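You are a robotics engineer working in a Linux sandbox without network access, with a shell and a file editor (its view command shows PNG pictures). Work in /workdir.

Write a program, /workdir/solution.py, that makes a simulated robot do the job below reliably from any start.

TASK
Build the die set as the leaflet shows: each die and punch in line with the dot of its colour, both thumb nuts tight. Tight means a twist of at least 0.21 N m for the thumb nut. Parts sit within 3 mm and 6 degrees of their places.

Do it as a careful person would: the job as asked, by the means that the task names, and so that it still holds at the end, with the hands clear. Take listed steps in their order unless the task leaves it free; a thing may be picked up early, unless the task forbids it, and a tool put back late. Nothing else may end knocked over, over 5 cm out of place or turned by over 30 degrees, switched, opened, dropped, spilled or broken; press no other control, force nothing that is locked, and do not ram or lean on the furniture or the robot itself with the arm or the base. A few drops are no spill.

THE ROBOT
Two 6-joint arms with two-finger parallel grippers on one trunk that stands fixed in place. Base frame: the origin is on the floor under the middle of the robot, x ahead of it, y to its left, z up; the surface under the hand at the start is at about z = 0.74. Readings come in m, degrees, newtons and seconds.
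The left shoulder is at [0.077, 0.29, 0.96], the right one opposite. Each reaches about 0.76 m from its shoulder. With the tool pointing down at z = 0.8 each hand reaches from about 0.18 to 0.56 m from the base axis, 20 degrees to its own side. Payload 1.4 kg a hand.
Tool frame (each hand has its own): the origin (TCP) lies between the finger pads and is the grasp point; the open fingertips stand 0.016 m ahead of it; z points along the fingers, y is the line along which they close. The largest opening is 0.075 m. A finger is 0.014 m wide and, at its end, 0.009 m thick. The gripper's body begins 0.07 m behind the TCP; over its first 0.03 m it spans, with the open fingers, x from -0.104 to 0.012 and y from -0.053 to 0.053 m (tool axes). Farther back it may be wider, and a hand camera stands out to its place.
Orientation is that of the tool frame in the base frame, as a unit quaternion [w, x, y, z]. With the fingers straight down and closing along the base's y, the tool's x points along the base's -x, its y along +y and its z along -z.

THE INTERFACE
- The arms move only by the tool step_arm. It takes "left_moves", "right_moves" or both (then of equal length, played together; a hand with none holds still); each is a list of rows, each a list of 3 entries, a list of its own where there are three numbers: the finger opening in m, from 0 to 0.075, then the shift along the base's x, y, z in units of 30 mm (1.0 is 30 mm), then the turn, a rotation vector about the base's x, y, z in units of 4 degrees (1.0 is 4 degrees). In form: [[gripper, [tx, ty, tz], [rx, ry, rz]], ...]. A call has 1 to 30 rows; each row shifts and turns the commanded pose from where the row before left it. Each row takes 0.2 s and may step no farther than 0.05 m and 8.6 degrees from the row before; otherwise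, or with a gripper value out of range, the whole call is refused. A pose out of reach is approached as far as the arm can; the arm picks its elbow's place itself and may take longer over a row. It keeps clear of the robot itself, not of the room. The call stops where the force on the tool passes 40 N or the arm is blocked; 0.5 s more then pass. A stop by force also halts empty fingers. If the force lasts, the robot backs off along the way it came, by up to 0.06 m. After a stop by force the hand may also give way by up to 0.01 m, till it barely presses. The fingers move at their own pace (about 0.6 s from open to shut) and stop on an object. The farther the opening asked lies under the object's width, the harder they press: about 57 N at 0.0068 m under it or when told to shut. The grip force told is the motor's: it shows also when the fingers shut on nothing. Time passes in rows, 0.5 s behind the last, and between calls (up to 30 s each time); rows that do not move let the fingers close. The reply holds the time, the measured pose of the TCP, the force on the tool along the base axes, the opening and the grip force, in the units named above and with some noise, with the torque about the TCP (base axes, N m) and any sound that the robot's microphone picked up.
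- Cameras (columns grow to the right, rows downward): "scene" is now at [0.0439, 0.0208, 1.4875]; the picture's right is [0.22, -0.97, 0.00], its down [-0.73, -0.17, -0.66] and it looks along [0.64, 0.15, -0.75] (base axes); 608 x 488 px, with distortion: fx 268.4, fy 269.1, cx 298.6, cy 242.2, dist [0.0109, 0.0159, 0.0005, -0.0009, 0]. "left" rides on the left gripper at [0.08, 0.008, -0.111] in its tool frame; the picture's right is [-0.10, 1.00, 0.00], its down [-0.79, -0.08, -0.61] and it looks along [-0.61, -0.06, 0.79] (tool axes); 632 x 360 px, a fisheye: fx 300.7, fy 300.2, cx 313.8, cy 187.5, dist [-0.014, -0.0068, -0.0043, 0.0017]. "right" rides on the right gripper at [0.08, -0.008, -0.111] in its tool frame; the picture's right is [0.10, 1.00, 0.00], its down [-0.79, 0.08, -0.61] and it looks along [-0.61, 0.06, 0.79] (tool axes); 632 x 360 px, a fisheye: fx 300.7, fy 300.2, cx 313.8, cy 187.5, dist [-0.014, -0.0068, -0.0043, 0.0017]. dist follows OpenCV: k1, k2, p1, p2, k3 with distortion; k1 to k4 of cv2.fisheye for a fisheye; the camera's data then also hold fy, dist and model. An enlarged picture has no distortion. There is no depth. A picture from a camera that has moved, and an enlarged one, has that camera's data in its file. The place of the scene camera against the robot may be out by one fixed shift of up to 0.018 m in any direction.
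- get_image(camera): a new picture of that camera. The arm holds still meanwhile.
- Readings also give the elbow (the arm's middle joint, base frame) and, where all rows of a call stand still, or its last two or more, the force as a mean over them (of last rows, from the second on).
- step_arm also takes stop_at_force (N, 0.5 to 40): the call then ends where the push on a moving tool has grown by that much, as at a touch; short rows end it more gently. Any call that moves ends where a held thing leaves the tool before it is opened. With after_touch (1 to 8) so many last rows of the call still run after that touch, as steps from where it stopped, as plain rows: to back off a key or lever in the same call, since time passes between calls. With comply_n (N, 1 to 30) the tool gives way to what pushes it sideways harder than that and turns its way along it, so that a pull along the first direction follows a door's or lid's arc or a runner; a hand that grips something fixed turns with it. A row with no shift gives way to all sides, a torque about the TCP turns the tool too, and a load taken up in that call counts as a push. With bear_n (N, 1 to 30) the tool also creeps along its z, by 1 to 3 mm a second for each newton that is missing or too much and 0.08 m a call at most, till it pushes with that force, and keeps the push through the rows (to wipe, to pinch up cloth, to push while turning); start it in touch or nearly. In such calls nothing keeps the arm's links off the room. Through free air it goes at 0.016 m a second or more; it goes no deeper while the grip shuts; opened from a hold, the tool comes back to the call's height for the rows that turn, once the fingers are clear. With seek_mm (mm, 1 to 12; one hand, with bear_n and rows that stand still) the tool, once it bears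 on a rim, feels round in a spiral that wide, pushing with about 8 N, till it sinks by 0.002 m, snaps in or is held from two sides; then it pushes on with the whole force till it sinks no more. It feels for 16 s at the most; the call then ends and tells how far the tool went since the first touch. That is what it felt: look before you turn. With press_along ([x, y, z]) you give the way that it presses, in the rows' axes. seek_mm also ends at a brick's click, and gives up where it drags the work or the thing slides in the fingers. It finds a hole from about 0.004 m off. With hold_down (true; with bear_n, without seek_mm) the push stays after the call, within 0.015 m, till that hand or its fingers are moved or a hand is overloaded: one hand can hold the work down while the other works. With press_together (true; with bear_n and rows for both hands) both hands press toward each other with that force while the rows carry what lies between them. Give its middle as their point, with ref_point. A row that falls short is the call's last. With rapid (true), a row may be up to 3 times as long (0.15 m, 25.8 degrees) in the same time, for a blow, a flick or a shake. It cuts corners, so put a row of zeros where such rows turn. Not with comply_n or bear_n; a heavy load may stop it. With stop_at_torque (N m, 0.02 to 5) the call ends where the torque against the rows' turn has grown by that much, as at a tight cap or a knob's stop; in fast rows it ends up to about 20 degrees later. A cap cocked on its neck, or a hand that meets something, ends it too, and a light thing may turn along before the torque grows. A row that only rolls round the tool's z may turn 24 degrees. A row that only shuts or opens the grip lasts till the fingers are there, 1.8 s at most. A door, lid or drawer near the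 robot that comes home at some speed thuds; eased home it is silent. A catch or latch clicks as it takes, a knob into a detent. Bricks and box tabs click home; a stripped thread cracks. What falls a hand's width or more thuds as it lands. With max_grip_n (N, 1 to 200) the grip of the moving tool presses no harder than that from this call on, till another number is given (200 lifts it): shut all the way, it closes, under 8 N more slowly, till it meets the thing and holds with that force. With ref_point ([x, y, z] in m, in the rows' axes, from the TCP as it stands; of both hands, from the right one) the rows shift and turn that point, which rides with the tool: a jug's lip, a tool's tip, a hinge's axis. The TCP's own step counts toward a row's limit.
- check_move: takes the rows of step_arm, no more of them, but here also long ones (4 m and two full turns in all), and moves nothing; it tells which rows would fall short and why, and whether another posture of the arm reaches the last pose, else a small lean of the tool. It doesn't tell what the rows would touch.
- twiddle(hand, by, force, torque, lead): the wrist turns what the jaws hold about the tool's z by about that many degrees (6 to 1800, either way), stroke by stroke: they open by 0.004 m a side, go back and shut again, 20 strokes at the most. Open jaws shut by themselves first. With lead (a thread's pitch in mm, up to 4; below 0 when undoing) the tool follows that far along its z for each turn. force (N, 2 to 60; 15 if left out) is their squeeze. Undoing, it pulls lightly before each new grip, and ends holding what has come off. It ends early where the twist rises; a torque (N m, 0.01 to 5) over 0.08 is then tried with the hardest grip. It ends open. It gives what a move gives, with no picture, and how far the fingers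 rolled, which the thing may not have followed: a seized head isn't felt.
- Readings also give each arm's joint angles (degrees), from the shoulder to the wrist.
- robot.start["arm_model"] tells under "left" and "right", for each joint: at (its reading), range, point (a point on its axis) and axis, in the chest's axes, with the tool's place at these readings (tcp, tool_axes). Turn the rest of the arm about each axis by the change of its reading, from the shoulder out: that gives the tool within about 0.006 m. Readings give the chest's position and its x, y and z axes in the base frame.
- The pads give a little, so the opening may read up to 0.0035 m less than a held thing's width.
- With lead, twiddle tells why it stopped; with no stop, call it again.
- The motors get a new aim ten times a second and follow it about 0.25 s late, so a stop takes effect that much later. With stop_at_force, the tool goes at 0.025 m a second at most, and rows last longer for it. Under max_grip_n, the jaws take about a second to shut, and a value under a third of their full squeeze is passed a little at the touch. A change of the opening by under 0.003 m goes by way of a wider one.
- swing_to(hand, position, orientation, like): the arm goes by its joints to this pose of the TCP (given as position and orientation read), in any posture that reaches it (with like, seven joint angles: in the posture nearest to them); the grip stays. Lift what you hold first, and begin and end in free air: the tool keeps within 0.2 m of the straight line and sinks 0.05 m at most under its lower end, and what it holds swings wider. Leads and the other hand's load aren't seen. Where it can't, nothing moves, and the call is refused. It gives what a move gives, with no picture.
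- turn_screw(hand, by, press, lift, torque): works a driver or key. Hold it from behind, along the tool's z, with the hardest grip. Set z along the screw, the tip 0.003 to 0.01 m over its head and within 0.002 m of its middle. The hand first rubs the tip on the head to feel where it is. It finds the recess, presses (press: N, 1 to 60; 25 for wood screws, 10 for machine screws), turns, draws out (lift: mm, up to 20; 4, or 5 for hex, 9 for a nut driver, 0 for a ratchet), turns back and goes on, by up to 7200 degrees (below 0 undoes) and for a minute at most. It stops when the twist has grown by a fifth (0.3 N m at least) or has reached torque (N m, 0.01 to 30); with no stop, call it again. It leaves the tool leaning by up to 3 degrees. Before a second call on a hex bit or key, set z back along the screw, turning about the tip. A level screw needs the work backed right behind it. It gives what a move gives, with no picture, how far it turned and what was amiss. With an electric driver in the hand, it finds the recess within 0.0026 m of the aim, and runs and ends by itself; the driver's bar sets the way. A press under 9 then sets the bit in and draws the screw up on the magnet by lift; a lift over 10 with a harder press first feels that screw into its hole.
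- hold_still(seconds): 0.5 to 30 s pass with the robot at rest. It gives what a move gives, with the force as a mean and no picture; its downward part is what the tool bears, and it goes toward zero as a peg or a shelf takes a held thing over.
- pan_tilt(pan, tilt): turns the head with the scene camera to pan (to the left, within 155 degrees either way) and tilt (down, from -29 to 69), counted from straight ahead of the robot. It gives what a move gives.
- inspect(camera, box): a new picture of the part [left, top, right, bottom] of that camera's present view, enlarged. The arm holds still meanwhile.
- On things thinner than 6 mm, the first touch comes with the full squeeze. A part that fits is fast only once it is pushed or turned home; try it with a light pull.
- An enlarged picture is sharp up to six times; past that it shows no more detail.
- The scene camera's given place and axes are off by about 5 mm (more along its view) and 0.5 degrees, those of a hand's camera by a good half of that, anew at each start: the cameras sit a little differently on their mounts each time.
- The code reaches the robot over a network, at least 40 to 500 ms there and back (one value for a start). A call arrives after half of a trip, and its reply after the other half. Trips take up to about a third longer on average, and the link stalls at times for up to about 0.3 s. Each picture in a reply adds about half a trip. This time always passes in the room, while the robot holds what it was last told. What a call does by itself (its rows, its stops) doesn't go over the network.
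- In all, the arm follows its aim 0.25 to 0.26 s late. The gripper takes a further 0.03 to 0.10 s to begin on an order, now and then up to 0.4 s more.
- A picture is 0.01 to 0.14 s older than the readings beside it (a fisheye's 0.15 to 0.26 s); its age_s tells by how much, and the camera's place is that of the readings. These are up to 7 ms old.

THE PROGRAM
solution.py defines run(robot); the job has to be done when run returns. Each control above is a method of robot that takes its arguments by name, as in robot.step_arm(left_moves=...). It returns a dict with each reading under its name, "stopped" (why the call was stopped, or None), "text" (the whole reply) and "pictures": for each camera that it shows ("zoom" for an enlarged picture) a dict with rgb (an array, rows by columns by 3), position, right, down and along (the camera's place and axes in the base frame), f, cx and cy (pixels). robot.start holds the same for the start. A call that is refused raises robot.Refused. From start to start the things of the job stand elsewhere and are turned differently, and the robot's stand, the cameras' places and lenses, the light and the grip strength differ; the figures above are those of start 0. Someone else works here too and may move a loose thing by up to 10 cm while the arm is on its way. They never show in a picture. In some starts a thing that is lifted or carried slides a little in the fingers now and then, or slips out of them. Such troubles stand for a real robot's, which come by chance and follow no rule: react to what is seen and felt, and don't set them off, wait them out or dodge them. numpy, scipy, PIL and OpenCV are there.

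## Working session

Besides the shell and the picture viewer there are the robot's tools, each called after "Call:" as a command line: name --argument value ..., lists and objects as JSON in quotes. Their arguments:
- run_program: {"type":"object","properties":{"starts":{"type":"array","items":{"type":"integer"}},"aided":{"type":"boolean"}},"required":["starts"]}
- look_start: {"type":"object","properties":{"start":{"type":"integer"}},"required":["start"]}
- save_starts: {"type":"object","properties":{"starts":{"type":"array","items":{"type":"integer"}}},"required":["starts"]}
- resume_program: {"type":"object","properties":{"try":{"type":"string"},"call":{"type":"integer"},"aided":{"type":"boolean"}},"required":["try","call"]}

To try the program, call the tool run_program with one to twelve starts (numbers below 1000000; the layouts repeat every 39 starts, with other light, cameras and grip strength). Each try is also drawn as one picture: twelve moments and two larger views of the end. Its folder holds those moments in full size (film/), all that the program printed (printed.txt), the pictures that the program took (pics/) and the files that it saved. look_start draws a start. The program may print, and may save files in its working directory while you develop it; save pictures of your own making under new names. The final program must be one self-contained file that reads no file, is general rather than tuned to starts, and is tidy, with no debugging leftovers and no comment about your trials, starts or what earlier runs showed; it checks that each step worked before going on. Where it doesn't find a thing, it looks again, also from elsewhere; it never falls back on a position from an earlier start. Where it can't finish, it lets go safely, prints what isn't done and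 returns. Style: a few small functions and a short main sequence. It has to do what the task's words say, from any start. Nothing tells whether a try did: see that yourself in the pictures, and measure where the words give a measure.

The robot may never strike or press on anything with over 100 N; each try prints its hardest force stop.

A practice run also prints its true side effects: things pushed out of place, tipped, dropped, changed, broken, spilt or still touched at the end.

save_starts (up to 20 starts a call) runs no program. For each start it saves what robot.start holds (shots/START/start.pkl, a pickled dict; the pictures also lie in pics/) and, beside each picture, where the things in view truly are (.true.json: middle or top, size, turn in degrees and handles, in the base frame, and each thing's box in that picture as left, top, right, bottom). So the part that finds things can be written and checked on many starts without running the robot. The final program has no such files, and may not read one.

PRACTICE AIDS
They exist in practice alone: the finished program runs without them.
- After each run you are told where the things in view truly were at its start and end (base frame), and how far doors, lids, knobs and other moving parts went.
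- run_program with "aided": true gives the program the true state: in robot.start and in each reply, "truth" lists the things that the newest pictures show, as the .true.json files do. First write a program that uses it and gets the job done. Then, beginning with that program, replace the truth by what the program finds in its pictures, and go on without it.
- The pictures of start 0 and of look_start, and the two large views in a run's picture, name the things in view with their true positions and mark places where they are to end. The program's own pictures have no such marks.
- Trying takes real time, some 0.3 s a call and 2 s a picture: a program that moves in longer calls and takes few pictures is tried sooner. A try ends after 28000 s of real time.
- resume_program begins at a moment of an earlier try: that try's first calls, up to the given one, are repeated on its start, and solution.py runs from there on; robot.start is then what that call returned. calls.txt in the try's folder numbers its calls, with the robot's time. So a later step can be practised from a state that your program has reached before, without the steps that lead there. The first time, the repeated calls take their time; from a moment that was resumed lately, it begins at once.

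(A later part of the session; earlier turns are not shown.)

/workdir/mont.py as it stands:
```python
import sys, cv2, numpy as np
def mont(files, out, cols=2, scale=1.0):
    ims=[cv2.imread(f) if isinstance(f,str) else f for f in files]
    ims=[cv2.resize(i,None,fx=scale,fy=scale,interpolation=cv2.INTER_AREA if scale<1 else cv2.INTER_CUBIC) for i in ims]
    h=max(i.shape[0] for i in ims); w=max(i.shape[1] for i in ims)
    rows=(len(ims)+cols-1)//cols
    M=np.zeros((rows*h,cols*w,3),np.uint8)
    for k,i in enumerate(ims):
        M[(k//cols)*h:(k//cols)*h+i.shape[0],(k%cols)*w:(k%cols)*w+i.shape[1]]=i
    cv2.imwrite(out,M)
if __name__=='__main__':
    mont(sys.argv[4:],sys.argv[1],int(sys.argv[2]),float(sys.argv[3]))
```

Call:
run_program --starts '[0,2,3,5,7,9,10,11,12,13,16,18]' --aided true

```text
start 0: the program ran to its end; ended at 11 s after 13 calls; force stops 0; side effects: none; picture: runs/008_start0/film.png
truly, at the start (base frame, m): die set base middle [0.438, 0.145, 0.804], turned -70.0 degrees; green die middle [0.385, -0.012, 0.752], turned 67.0 degrees; green punch middle [0.537, -0.145, 0.777], turned -102.0 degrees; red die middle [0.502, -0.097, 0.798], turned -102.0 degrees; red punch middle [0.52, -0.223, 0.777], turned -102.0 degrees; yellow die middle [0.477, -0.214, 0.798], turned -102.0 degrees; yellow punch middle [0.545, -0.106, 0.777], turned -102.0 degrees; blue die middle [0.647, -0.099, 0.752], turned -85.0 degrees; blue punch middle [0.528, -0.184, 0.777], turned -102.0 degrees; black stripper plate middle [0.498, 0.553, 0.756], turned -88.0 degrees; silver punch plate middle [0.574, 0.555, 0.757], turned -88.0 degrees; orange top plate middle [0.416, 0.6, 0.758], turned 86.0 degrees; bronze spacer middle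 [0.721, -0.112, 0.748], turned 26.0 degrees; purple spring middle [0.505, -0.307, 0.756], turned -63.0 degrees; bronze spacer middle [0.646, -0.244, 0.748], turned -6.0 degrees; purple spring middle [0.494, -0.017, 0.756], turned 74.0 degrees
truly, at the end (base frame, m): die set base middle [0.438, 0.145, 0.804], turned -70.0 degrees; green die middle [0.385, -0.012, 0.752], turned 67.0 degrees; green punch middle [0.537, -0.145, 0.777], turned -102.0 degrees; red die middle [0.502, -0.097, 0.798], turned -102.0 degrees; red punch middle [0.52, -0.223, 0.777], turned -102.0 degrees; yellow die middle [0.477, -0.214, 0.798], turned -102.0 degrees; yellow punch middle [0.545, -0.106, 0.777], turned -102.0 degrees; blue die middle [0.647, -0.099, 0.752], turned -85.0 degrees; blue punch middle [0.528, -0.184, 0.777], turned -102.0 degrees; black stripper plate middle [0.498, 0.553, 0.756], turned -88.0 degrees; silver punch plate middle [0.574, 0.555, 0.757], turned -88.0 degrees; orange top plate middle [0.416, 0.6, 0.758], turned 86.0 degrees; bronze spacer middle [0.721, -0.112, 0.748], turned 26.0 degrees; purple spring middle [0.505, -0.307, 0.756], turned -63.0 degrees; bronze spacer middle [0.646, -0.244, 0.748], turned -6.0 degrees; purple spring middle [0.494, -0.017, 0.756], turned 74.0 degrees

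start 2: the program ran to its end; ended at 11 s after 13 calls; force stops 0; side effects: none; picture: runs/008_start2/film.png
truly, at the start (base frame, m): die set base middle [0.396, 0.217, 0.804], turned 40.0 degrees; green die middle [0.616, -0.209, 0.752], turned 59.0 degrees; green punch middle [0.482, -0.239, 0.777], turned -70.0 degrees; red die middle [0.427, -0.216, 0.798], turned -70.0 degrees; red punch middle [0.509, -0.314, 0.777], turned -70.0 degrees; yellow die middle [0.468, -0.329, 0.798], turned -70.0 degrees; yellow punch middle [0.468, -0.201, 0.777], turned -70.0 degrees; blue die middle [0.346, -0.264, 0.752], turned 94.0 degrees; blue punch middle [0.495, -0.276, 0.777], turned -70.0 degrees; black stripper plate middle [0.443, 0.458, 0.756], turned -96.0 degrees; silver punch plate middle [0.518, 0.45, 0.757], turned -96.0 degrees; orange top plate middle [0.367, 0.466, 0.758], turned -96.0 degrees; bronze spacer middle [0.413, 0.031, 0.748], turned 6.0 degrees; purple spring middle [0.348, -0.208, 0.756], turned -141.0 degrees; bronze spacer middle [0.362, 0.032, 0.748], turned 32.0 degrees; purple spring middle [0.407, -0.125, 0.756], turned 123.0 degrees
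truly, at the end (base frame, m): die set base middle [0.396, 0.217, 0.804], turned 40.0 degrees; green die middle [0.616, -0.209, 0.752], turned 59.0 degrees; green punch middle [0.482, -0.239, 0.777], turned -70.0 degrees; red die middle [0.427, -0.216, 0.798], turned -70.0 degrees; red punch middle [0.509, -0.314, 0.777], turned -70.0 degrees; yellow die middle [0.468, -0.329, 0.798], turned -70.0 degrees; yellow punch middle [0.468, -0.201, 0.777], turned -70.0 degrees; blue die middle [0.346, -0.264, 0.752], turned 94.0 degrees; blue punch middle [0.495, -0.276, 0.777], turned -70.0 degrees; black stripper plate middle [0.443, 0.458, 0.756], turned -96.0 degrees; silver punch plate middle [0.518, 0.45, 0.757], turned -96.0 degrees; orange top plate middle [0.367, 0.466, 0.758], turned -96.0 degrees; bronze spacer middle [0.413, 0.031, 0.748], turned 6.0 degrees; purple spring middle [0.348, -0.208, 0.756], turned -141.0 degrees; bronze spacer middle [0.362, 0.032, 0.748], turned 32.0 degrees; purple spring middle [0.407, -0.125, 0.756], turned 123.0 degrees

start 3: the program ran to its end; ended at 12 s after 13 calls; force stops 0; side effects: none; picture: runs/008_start3/film.png
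truly, at the start (base frame, m): die set base middle [0.319, 0.273, 0.804], turned -65.0 degrees; green die middle [0.279, -0.067, 0.752], turned 142.0 degrees; green punch middle [0.39, -0.103, 0.777], turned -100.0 degrees; red die middle [0.353, -0.056, 0.798], turned -100.0 degrees; red punch middle [0.376, -0.182, 0.777], turned -100.0 degrees; yellow die middle [0.333, -0.174, 0.798], turned -100.0 degrees; yellow punch middle [0.396, -0.064, 0.777], turned -100.0 degrees; blue die middle [0.262, -0.213, 0.752], turned -152.0 degrees; blue punch middle [0.383, -0.142, 0.777], turned -100.0 degrees; black stripper plate middle [0.367, 0.618, 0.756], turned -96.0 degrees; silver punch plate middle [0.442, 0.611, 0.757], turned -96.0 degrees; orange top plate middle [0.258, 0.529, 0.752], turned 119.0 degrees; bronze spacer middle [0.275, -0.015, 0.748], turned 86.0 degrees; purple spring middle [0.284, 0.057, 0.756], turned -159.0 degrees; bronze spacer middle [0.258, -0.112, 0.748], turned 165.0 degrees; purple spring middle [0.344, 0.082, 0.756], turned 30.0 degrees
truly, at the end (base frame, m): die set base middle [0.319, 0.273, 0.804], turned -65.0 degrees; green die middle [0.279, -0.067, 0.752], turned 142.0 degrees; green punch middle [0.39, -0.103, 0.777], turned -100.0 degrees; red die middle [0.353, -0.056, 0.798], turned -100.0 degrees; red punch middle [0.376, -0.182, 0.777], turned -100.0 degrees; yellow die middle [0.333, -0.174, 0.798], turned -100.0 degrees; yellow punch middle [0.396, -0.064, 0.777], turned -100.0 degrees; blue die middle [0.262, -0.213, 0.752], turned -152.0 degrees; blue punch middle [0.383, -0.142, 0.777], turned -100.0 degrees; black stripper plate middle [0.367, 0.618, 0.756], turned -96.0 degrees; silver punch plate middle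 [0.442, 0.611, 0.757], turned -96.0 degrees; orange top plate middle [0.258, 0.529, 0.752], turned 119.0 degrees; bronze spacer middle [0.275, -0.015, 0.748], turned 86.0 degrees; purple spring middle [0.284, 0.057, 0.756], turned -159.0 degrees; bronze spacer middle [0.258, -0.112, 0.748], turned 165.0 degrees; purple spring middle [0.344, 0.082, 0.756], turned 30.0 degrees

start 5: the program ran to its end; ended at 13 s after 13 calls; force stops 0; side effects: none; picture: runs/008_start5/film.png
truly, at the start (base frame, m): die set base middle [0.396, 0.294, 0.804], turned -146.0 degrees; green die middle [0.661, -0.078, 0.752], turned 177.0 degrees; green punch middle [0.49, -0.1, 0.777], turned -79.0 degrees; red die middle [0.439, -0.069, 0.798], turned -79.0 degrees; red punch middle [0.506, -0.178, 0.777], turned -79.0 degrees; yellow die middle [0.463, -0.187, 0.798], turned -79.0 degrees; yellow punch middle [0.482, -0.06, 0.777], turned -79.0 degrees; blue die middle [0.39, 0.145, 0.752], turned 168.0 degrees; blue punch middle [0.498, -0.139, 0.777], turned -79.0 degrees; black stripper plate middle [0.479, 0.566, 0.756], turned -77.0 degrees; silver punch plate middle [0.553, 0.583, 0.757], turned -77.0 degrees; orange top plate middle [0.405, 0.549, 0.758], turned -77.0 degrees; bronze spacer middle [0.6, -0.116, 0.748], turned -115.0 degrees; purple spring middle [0.608, -0.212, 0.756], turned -3.0 degrees; bronze spacer middle [0.439, -0.287, 0.748], turned -147.0 degrees; purple spring middle [0.341, -0.153, 0.756], turned 66.0 degrees
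truly, at the end (base frame, m): die set base middle [0.396, 0.294, 0.804], turned -146.0 degrees; green die middle [0.661, -0.078, 0.752], turned 177.0 degrees; green punch middle [0.49, -0.1, 0.777], turned -79.0 degrees; red die middle [0.439, -0.069, 0.798], turned -79.0 degrees; red punch middle [0.506, -0.178, 0.777], turned -79.0 degrees; yellow die middle [0.463, -0.187, 0.798], turned -79.0 degrees; yellow punch middle [0.482, -0.06, 0.777], turned -79.0 degrees; blue die middle [0.39, 0.145, 0.752], turned 168.0 degrees; blue punch middle [0.498, -0.139, 0.777], turned -79.0 degrees; black stripper plate middle [0.479, 0.566, 0.756], turned -77.0 degrees; silver punch plate middle [0.553, 0.583, 0.757], turned -77.0 degrees; orange top plate middle [0.405, 0.549, 0.758], turned -77.0 degrees; bronze spacer middle [0.6, -0.116, 0.748], turned -115.0 degrees; purple spring middle [0.608, -0.212, 0.756], turned -3.0 degrees; bronze spacer middle [0.439, -0.287, 0.748], turned -147.0 degrees; purple spring middle [0.341, -0.153, 0.756], turned 66.0 degrees

start 7: the program ran to its end; ended at 16 s after 13 calls; force stops 0; side effects: none; picture: runs/008_start7/film.png
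truly, at the start (base frame, m): die set base middle [0.359, 0.298, 0.804], turned -131.0 degrees; green die middle [0.373, -0.229, 0.752], turned -14.0 degrees; green punch middle [0.416, -0.029, 0.777], turned -85.0 degrees; red die middle [0.369, 0.007, 0.798], turned -85.0 degrees; red punch middle [0.424, -0.108, 0.777], turned -85.0 degrees; yellow die middle [0.38, -0.112, 0.798], turned -85.0 degrees; yellow punch middle [0.413, 0.011, 0.777], turned -85.0 degrees; blue die middle [0.325, -0.233, 0.752], turned -174.0 degrees; blue punch middle [0.42, -0.068, 0.777], turned -85.0 degrees; black stripper plate middle [0.398, 0.599, 0.756], turned -80.0 degrees; silver punch plate middle [0.473, 0.613, 0.757], turned -80.0 degrees; orange top plate middle [0.275, 0.644, 0.754], turned 91.0 degrees; bronze spacer middle [0.601, -0.013, 0.748], turned -165.0 degrees; purple spring middle [0.412, 0.073, 0.756], turned -103.0 degrees; bronze spacer middle [0.368, 0.175, 0.748], turned 14.0 degrees; purple spring middle [0.581, -0.124, 0.756], turned 166.0 degrees
truly, at the end (base frame, m): die set base middle [0.359, 0.298, 0.804], turned -131.0 degrees; green die middle [0.373, -0.229, 0.752], turned -14.0 degrees; green punch middle [0.416, -0.029, 0.777], turned -85.0 degrees; red die middle [0.369, 0.007, 0.798], turned -85.0 degrees; red punch middle [0.424, -0.108, 0.777], turned -85.0 degrees; yellow die middle [0.38, -0.112, 0.798], turned -85.0 degrees; yellow punch middle [0.413, 0.011, 0.777], turned -85.0 degrees; blue die middle [0.325, -0.233, 0.752], turned -174.0 degrees; blue punch middle [0.42, -0.068, 0.777], turned -85.0 degrees; black stripper plate middle [0.398, 0.599, 0.756], turned -80.0 degrees; silver punch plate middle [0.473, 0.613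, 0.757], turned -80.0 degrees; orange top plate middle [0.275, 0.644, 0.754], turned 91.0 degrees; bronze spacer middle [0.601, -0.013, 0.748], turned -165.0 degrees; purple spring middle [0.412, 0.073, 0.756], turned -103.0 degrees; bronze spacer middle [0.368, 0.175, 0.748], turned 14.0 degrees; purple spring middle [0.581, -0.124, 0.756], turned 166.0 degrees

start 9: the program ran to its end; ended at 12 s after 13 calls; force stops 0; side effects: none; picture: runs/008_start9/film.png
truly, at the start (base frame, m): die set base middle [0.388, 0.068, 0.804], turned -84.0 degrees; green die middle [0.311, -0.382, 0.752], turned 158.0 degrees; green punch middle [0.475, -0.188, 0.777], turned -91.0 degrees; red die middle [0.432, -0.147, 0.798], turned -91.0 degrees; red punch middle [0.474, -0.268, 0.777], turned -91.0 degrees; yellow die middle [0.43, -0.267, 0.798], turned -91.0 degrees; yellow punch middle [0.476, -0.148, 0.777], turned -91.0 degrees; blue die middle [0.352, -0.241, 0.752], turned -159.0 degrees; blue punch middle [0.474, -0.228, 0.777], turned -91.0 degrees; black stripper plate middle [0.468, 0.456, 0.756], turned -102.0 degrees; silver punch plate middle [0.542, 0.44, 0.757], turned -102.0 degrees; orange top plate middle [0.317, 0.265, 0.746], turned -107.0 degrees; bronze spacer middle [0.296, 0.116, 0.748], turned 34.0 degrees; purple spring middle [0.634, -0.305, 0.756], turned 144.0 degrees; bronze spacer middle [0.374, -0.078, 0.748], turned 132.0 degrees; purple spring middle [0.309, -0.245, 0.756], turned 19.0 degrees
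truly, at the end (base frame, m): die set base middle [0.388, 0.068, 0.804], turned -84.0 degrees; green die middle [0.311, -0.382, 0.752], turned 158.0 degrees; green punch middle [0.475, -0.188, 0.777], turned -91.0 degrees; red die middle [0.432, -0.147, 0.798], turned -91.0 degrees; red punch middle [0.474, -0.268, 0.777], turned -91.0 degrees; yellow die middle [0.43, -0.267, 0.798], turned -91.0 degrees; yellow punch middle [0.476, -0.148, 0.777], turned -91.0 degrees; blue die middle [0.352, -0.241, 0.752], turned -159.0 degrees; blue punch middle [0.474, -0.228, 0.777], turned -91.0 degrees; black stripper plate middle [0.468, 0.456, 0.756], turned -102.0 degrees; silver punch plate middle [0.542, 0.44, 0.757], turned -102.0 degrees; orange top plate middle [0.317, 0.265, 0.746], turned -107.0 degrees; bronze spacer middle [0.296, 0.116, 0.748], turned 34.0 degrees; purple spring middle [0.634, -0.305, 0.756], turned 144.0 degrees; bronze spacer middle [0.374, -0.078, 0.748], turned 132.0 degrees; purple spring middle [0.309, -0.245, 0.756], turned 19.0 degrees

start 10: the program ran to its end; ended at 12 s after 13 calls; force stops 0; side effects: none; picture: runs/008_start10/film.png
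truly, at the start (base frame, m): die set base middle [0.345, 0.091, 0.804], turned 146.0 degrees; green die middle [0.355, -0.11, 0.752], turned 52.0 degrees; green punch middle [0.466, -0.16, 0.777], turned -89.0 degrees; red die middle [0.422, -0.121, 0.798], turned -89.0 degrees; red punch middle [0.467, -0.24, 0.777], turned -89.0 degrees; yellow die middle [0.424, -0.241, 0.798], turned -89.0 degrees; yellow punch middle [0.466, -0.12, 0.777], turned -89.0 degrees; blue die middle [0.334, -0.163, 0.752], turned -30.0 degrees; blue punch middle [0.467, -0.2, 0.777], turned -89.0 degrees; black stripper plate middle [0.47, 0.498, 0.756], turned -69.0 degrees; silver punch plate middle [0.541, 0.526, 0.757], turned -69.0 degrees; orange top plate middle [0.354, 0.282, 0.746], turned -179.0 degrees; bronze spacer middle [0.289, -0.117, 0.748], turned 46.0 degrees; purple spring middle [0.336, -0.277, 0.756], turned 79.0 degrees; bronze spacer middle [0.538, -0.127, 0.748], turned 174.0 degrees; purple spring middle [0.429, -0.031, 0.756], turned 86.0 degrees
truly, at the end (base frame, m): die set base middle [0.345, 0.091, 0.804], turned 146.0 degrees; green die middle [0.355, -0.11, 0.752], turned 52.0 degrees; green punch middle [0.466, -0.16, 0.777], turned -89.0 degrees; red die middle [0.422, -0.121, 0.798], turned -89.0 degrees; red punch middle [0.467, -0.24, 0.777], turned -89.0 degrees; yellow die middle [0.424, -0.241, 0.798], turned -89.0 degrees; yellow punch middle [0.466, -0.12, 0.777], turned -89.0 degrees; blue die middle [0.334, -0.163, 0.752], turned -30.0 degrees; blue punch middle [0.467, -0.2, 0.777], turned -89.0 degrees; black stripper plate middle [0.47, 0.498, 0.756], turned -69.0 degrees; silver punch plate middle [0.541, 0.526, 0.757],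 turned -69.0 degrees; orange top plate middle [0.354, 0.282, 0.746], turned -179.0 degrees; bronze spacer middle [0.289, -0.117, 0.748], turned 46.0 degrees; purple spring middle [0.336, -0.277, 0.756], turned 79.0 degrees; bronze spacer middle [0.538, -0.127, 0.748], turned 174.0 degrees; purple spring middle [0.429, -0.031, 0.756], turned 86.0 degrees

start 11: the program ran to its end; ended at 12 s after 13 calls; force stops 0; side effects: none; picture: runs/008_start11/film.png
truly, at the start (base frame, m): die set base middle [0.398, 0.196, 0.804], turned -64.0 degrees; green die middle [0.403, 0.031, 0.752], turned 171.0 degrees; green punch middle [0.547, -0.203, 0.777], turned -87.0 degrees; red die middle [0.501, -0.166, 0.798], turned -87.0 degrees; red punch middle [0.552, -0.283, 0.777], turned -87.0 degrees; yellow die middle [0.508, -0.285, 0.798], turned -87.0 degrees; yellow punch middle [0.545, -0.163, 0.777], turned -87.0 degrees; blue die middle [0.359, -0.363, 0.752], turned -73.0 degrees; blue punch middle [0.549, -0.243, 0.777], turned -87.0 degrees; black stripper plate middle [0.441, 0.449, 0.756], turned -91.0 degrees; silver punch plate middle [0.517, 0.448, 0.757], turned -91.0 degrees; orange top plate middle [0.347, 0.417, 0.757], turned -62.0 degrees; bronze spacer middle [0.465, -0.081, 0.748], turned 2.0 degrees; purple spring middle [0.442, -0.382, 0.756], turned 152.0 degrees; bronze spacer middle [0.405, -0.22, 0.748], turned 146.0 degrees; purple spring middle [0.683, -0.165, 0.756], turned 11.0 degrees
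truly, at the end (base frame, m): die set base middle [0.398, 0.196, 0.804], turned -64.0 degrees; green die middle [0.403, 0.031, 0.752], turned 171.0 degrees; green punch middle [0.547, -0.203, 0.777], turned -87.0 degrees; red die middle [0.501, -0.166, 0.798], turned -87.0 degrees; red punch middle [0.552, -0.283, 0.777], turned -87.0 degrees; yellow die middle [0.508, -0.285, 0.798], turned -87.0 degrees; yellow punch middle [0.545, -0.163, 0.777], turned -87.0 degrees; blue die middle [0.359, -0.363, 0.752], turned -73.0 degrees; blue punch middle [0.549, -0.243, 0.777], turned -87.0 degrees; black stripper plate middle [0.441, 0.449, 0.756], turned -91.0 degrees; silver punch plate middle [0.517, 0.448, 0.757], turned -91.0 degrees; orange top plate middle [0.347, 0.417, 0.757], turned -62.0 degrees; bronze spacer middle [0.465, -0.081, 0.748], turned 2.0 degrees; purple spring middle [0.442, -0.382, 0.756], turned 152.0 degrees; bronze spacer middle [0.405, -0.22, 0.748], turned 146.0 degrees; purple spring middle [0.683, -0.165, 0.756], turned 11.0 degrees

start 12: the program ran to its end; ended at 11 s after 13 calls; force stops 0; side effects: none; picture: runs/008_start12/film.png
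truly, at the start (base frame, m): die set base middle [0.46, 0.262, 0.804], turned -89.0 degrees; green die middle [0.699, -0.084, 0.752], turned -67.0 degrees; green punch middle [0.487, -0.044, 0.777], turned -76.0 degrees; red die middle [0.435, -0.016, 0.798], turned -76.0 degrees; red punch middle [0.506, -0.122, 0.777], turned -76.0 degrees; yellow die middle [0.464, -0.132, 0.798], turned -76.0 degrees; yellow punch middle [0.477, -0.005, 0.777], turned -76.0 degrees; blue die middle [0.721, -0.17, 0.752], turned 45.0 degrees; blue punch middle [0.497, -0.083, 0.777], turned -76.0 degrees; black stripper plate middle [0.492, 0.469, 0.756], turned -88.0 degrees; silver punch plate middle [0.568, 0.472, 0.757], turned -88.0 degrees; orange top plate middle [0.398, 0.533, 0.756], turned -107.0 degrees; bronze spacer middle [0.409, -0.222, 0.748], turned 153.0 degrees; purple spring middle [0.568, -0.269, 0.756], turned -6.0 degrees; bronze spacer middle [0.374, -0.072, 0.748], turned 118.0 degrees; purple spring middle [0.652, -0.265, 0.756], turned 160.0 degrees
truly, at the end (base frame, m): die set base middle [0.46, 0.262, 0.804], turned -89.0 degrees; green die middle [0.699, -0.084, 0.752], turned -67.0 degrees; green punch middle [0.487, -0.044, 0.777], turned -76.0 degrees; red die middle [0.435, -0.016, 0.798], turned -76.0 degrees; red punch middle [0.506, -0.122, 0.777], turned -76.0 degrees; yellow die middle [0.464, -0.132, 0.798], turned -76.0 degrees; yellow punch middle [0.477, -0.005, 0.777], turned -76.0 degrees; blue die middle [0.721, -0.17, 0.752], turned 45.0 degrees; blue punch middle [0.497, -0.083, 0.777], turned -76.0 degrees; black stripper plate middle [0.492, 0.469, 0.756], turned -88.0 degrees; silver punch plate middle [0.568, 0.472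, 0.757], turned -88.0 degrees; orange top plate middle [0.398, 0.533, 0.756], turned -107.0 degrees; bronze spacer middle [0.409, -0.222, 0.748], turned 153.0 degrees; purple spring middle [0.568, -0.269, 0.756], turned -6.0 degrees; bronze spacer middle [0.374, -0.072, 0.748], turned 118.0 degrees; purple spring middle [0.652, -0.265, 0.756], turned 160.0 degrees

start 13: the program ran to its end; ended at 13 s after 13 calls; force stops 0; side effects: none; picture: runs/008_start13/film.png
truly, at the start (base frame, m): die set base middle [0.491, 0.184, 0.804], turned 97.0 degrees; green die middle [0.377, -0.227, 0.752], turned -106.0 degrees; green punch middle [0.58, -0.245, 0.777], turned -96.0 degrees; red die middle [0.541, -0.2, 0.798], turned -96.0 degrees; red punch middle [0.571, -0.325, 0.777], turned -96.0 degrees; yellow die middle [0.527, -0.32, 0.798], turned -96.0 degrees; yellow punch middle [0.584, -0.205, 0.777], turned -96.0 degrees; blue die middle [0.452, -0.423, 0.752], turned -103.0 degrees; blue punch middle [0.575, -0.285, 0.777], turned -96.0 degrees; black stripper plate middle [0.488, 0.429, 0.756], turned -77.0 degrees; silver punch plate middle [0.561, 0.447, 0.757], turned -77.0 degrees; orange top plate middle [0.385, 0.447, 0.758], turned 95.0 degrees; bronze spacer middle [0.391, 0.164, 0.748], turned -172.0 degrees; purple spring middle [0.423, -0.254, 0.756], turned 111.0 degrees; bronze spacer middle [0.376, 0.106, 0.748], turned -146.0 degrees; purple spring middle [0.544, -0.405, 0.756], turned -111.0 degrees
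truly, at the end (base frame, m): die set base middle [0.491, 0.184, 0.804], turned 97.0 degrees; green die middle [0.377, -0.227, 0.752], turned -106.0 degrees; green punch middle [0.58, -0.245, 0.777], turned -96.0 degrees; red die middle [0.541, -0.2, 0.798], turned -96.0 degrees; red punch middle [0.571, -0.325, 0.777], turned -96.0 degrees; yellow die middle [0.527, -0.32, 0.798], turned -96.0 degrees; yellow punch middle [0.584, -0.205, 0.777], turned -96.0 degrees; blue die middle [0.452, -0.423, 0.752], turned -103.0 degrees; blue punch middle [0.575, -0.285, 0.777], turned -96.0 degrees; black stripper plate middle [0.488, 0.429, 0.756], turned -77.0 degrees; silver punch plate middle [0.561, 0.447, 0.757], turned -77.0 degrees; orange top plate middle [0.385, 0.447, 0.758], turned 95.0 degrees; bronze spacer middle [0.391, 0.164, 0.748], turned -172.0 degrees; purple spring middle [0.423, -0.254, 0.756], turned 111.0 degrees; bronze spacer middle [0.376, 0.106, 0.748], turned -146.0 degrees; purple spring middle [0.544, -0.405, 0.756], turned -111.0 degrees

start 16: the program ran to its end; ended at 12 s after 13 calls; force stops 0; side effects: none; picture: runs/008_start16/film.png
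truly, at the start (base frame, m): die set base middle [0.461, 0.288, 0.804], turned -91.0 degrees; green die middle [0.383, -0.051, 0.752], turned -70.0 degrees; green punch middle [0.499, 0.023, 0.777], turned -82.0 degrees; red die middle [0.449, 0.056, 0.798], turned -82.0 degrees; red punch middle [0.51, -0.056, 0.777], turned -82.0 degrees; yellow die middle [0.466, -0.062, 0.798], turned -82.0 degrees; yellow punch middle [0.493, 0.063, 0.777], turned -82.0 degrees; blue die middle [0.521, -0.191, 0.752], turned -62.0 degrees; blue punch middle [0.504, -0.016, 0.777], turned -82.0 degrees; black stripper plate middle [0.562, 0.575, 0.756], turned -89.0 degrees; silver punch plate middle [0.638, 0.576, 0.757], turned -89.0 degrees; orange top plate middle [0.481, 0.619, 0.758], turned -99.0 degrees; bronze spacer middle [0.374, 0.16, 0.748], turned -46.0 degrees; purple spring middle [0.504, -0.147, 0.756], turned -109.0 degrees; bronze spacer middle [0.465, -0.221, 0.748], turned 65.0 degrees; purple spring middle [0.627, -0.16, 0.756], turned -44.0 degrees
truly, at the end (base frame, m): die set base middle [0.461, 0.288, 0.804], turned -91.0 degrees; green die middle [0.383, -0.051, 0.752], turned -70.0 degrees; green punch middle [0.499, 0.023, 0.777], turned -82.0 degrees; red die middle [0.449, 0.056, 0.798], turned -82.0 degrees; red punch middle [0.51, -0.056, 0.777], turned -82.0 degrees; yellow die middle [0.466, -0.062, 0.798], turned -82.0 degrees; yellow punch middle [0.493, 0.063, 0.777], turned -82.0 degrees; blue die middle [0.521, -0.191, 0.752], turned -62.0 degrees; blue punch middle [0.504, -0.016, 0.777], turned -82.0 degrees; black stripper plate middle [0.562, 0.575, 0.756], turned -89.0 degrees; silver punch plate middle [0.638, 0.576,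 0.757], turned -89.0 degrees; orange top plate middle [0.481, 0.619, 0.758], turned -99.0 degrees; bronze spacer middle [0.374, 0.16, 0.748], turned -46.0 degrees; purple spring middle [0.504, -0.147, 0.756], turned -109.0 degrees; bronze spacer middle [0.465, -0.221, 0.748], turned 65.0 degrees; purple spring middle [0.627, -0.16, 0.756], turned -44.0 degrees

start 18: the program ran to its end; ended at 13 s after 13 calls; force stops 0; side effects: none; picture: runs/008_start18/film.png
truly, at the start (base frame, m): die set base middle [0.342, 0.286, 0.804], turned -109.0 degrees; green die middle [0.593, -0.145, 0.752], turned -102.0 degrees; green punch middle [0.457, -0.103, 0.777], turned -97.0 degrees; red die middle [0.418, -0.058, 0.798], turned -97.0 degrees; red punch middle [0.448, -0.183, 0.777], turned -97.0 degrees; yellow die middle [0.405, -0.178, 0.798], turned -97.0 degrees; yellow punch middle [0.462, -0.063, 0.777], turned -97.0 degrees; blue die middle [0.369, -0.292, 0.752], turned 138.0 degrees; blue punch middle [0.453, -0.143, 0.777], turned -97.0 degrees; black stripper plate middle [0.458, 0.566, 0.756], turned -57.0 degrees; silver punch plate middle [0.522, 0.607, 0.757], turned -57.0 degrees; orange top plate middle [0.372, 0.573, 0.758], turned -64.0 degrees; bronze spacer middle [0.342, 0.107, 0.748], turned -102.0 degrees; purple spring middle [0.302, -0.208, 0.756], turned -46.0 degrees; bronze spacer middle [0.324, -0.024, 0.748], turned -41.0 degrees; purple spring middle [0.322, 0.03, 0.756], turned -13.0 degrees
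truly, at the end (base frame, m): die set base middle [0.342, 0.286, 0.804], turned -109.0 degrees; green die middle [0.593, -0.145, 0.752], turned -102.0 degrees; green punch middle [0.457, -0.103, 0.777], turned -97.0 degrees; red die middle [0.418, -0.058, 0.798], turned -97.0 degrees; red punch middle [0.448, -0.183, 0.777], turned -97.0 degrees; yellow die middle [0.405, -0.178, 0.798], turned -97.0 degrees; yellow punch middle [0.462, -0.063, 0.777], turned -97.0 degrees; blue die middle [0.369, -0.292, 0.752], turned 138.0 degrees; blue punch middle [0.453, -0.143, 0.777], turned -97.0 degrees; black stripper plate middle [0.458, 0.566, 0.756], turned -57.0 degrees; silver punch plate middle [0.522, 0.607, 0.757], turned -57.0 degrees; orange top plate middle [0.372, 0.573, 0.758], turned -64.0 degrees; bronze spacer middle [0.342, 0.107, 0.748], turned -102.0 degrees; purple spring middle [0.302, -0.208, 0.756], turned -46.0 degrees; bronze spacer middle [0.324, -0.024, 0.748], turned -41.0 degrees; purple spring middle [0.322, 0.03, 0.756], turned -13.0 degrees
```

```bash
cd /workdir; python3 mont.py tmp/a.png 4 0.75 runs/008_*/pics/0[01][1-9]_scene.png; ls runs/008_start0/pics/*.png; cat runs/008_start0/pics/*zoom.json | tr '}' '\n' | sed 's/.*"f"/f/'
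```

```text
runs/008_start0/pics/000_left.png
runs/008_start0/pics/000_right.png
runs/008_start0/pics/000_scene.png
runs/008_start0/pics/001_zoom.png
runs/008_start0/pics/003_zoom.png
runs/008_start0/pics/007_scene.png
runs/008_start0/pics/008_zoom.png
runs/008_start0/pics/009_zoom.png
runs/008_start0/pics/010_zoom.png
runs/008_start0/pics/011_zoom.png
runs/008_start0/pics/012_zoom.png
runs/008_start0/pics/014_zoom.png
f: 631.8, "cx": 312.6, "cy": 334.3, "age_s": 0.207
f: 631.8, "cx": 312.6, "cy": 334.3, "age_s": 0.189
f: 930.1, "cx": -109.4, "cy": 162.9, "age_s": 0.027
f: 999.6, "cx": 216.7, "cy": 216.2, "age_s": 0.03
f: 1081.7, "cx": 529.0, "cy": 270.1, "age_s": 0.047
f: 1136.9, "cx": 847.2, "cy": 328.3, "age_s": 0.03
f: 631.8, "cx": 312.6, "cy": 334.3, "age_s": 0.206
f: 631.8, "cx": 312.6, "cy": 334.3, "age_s": 0.215
```

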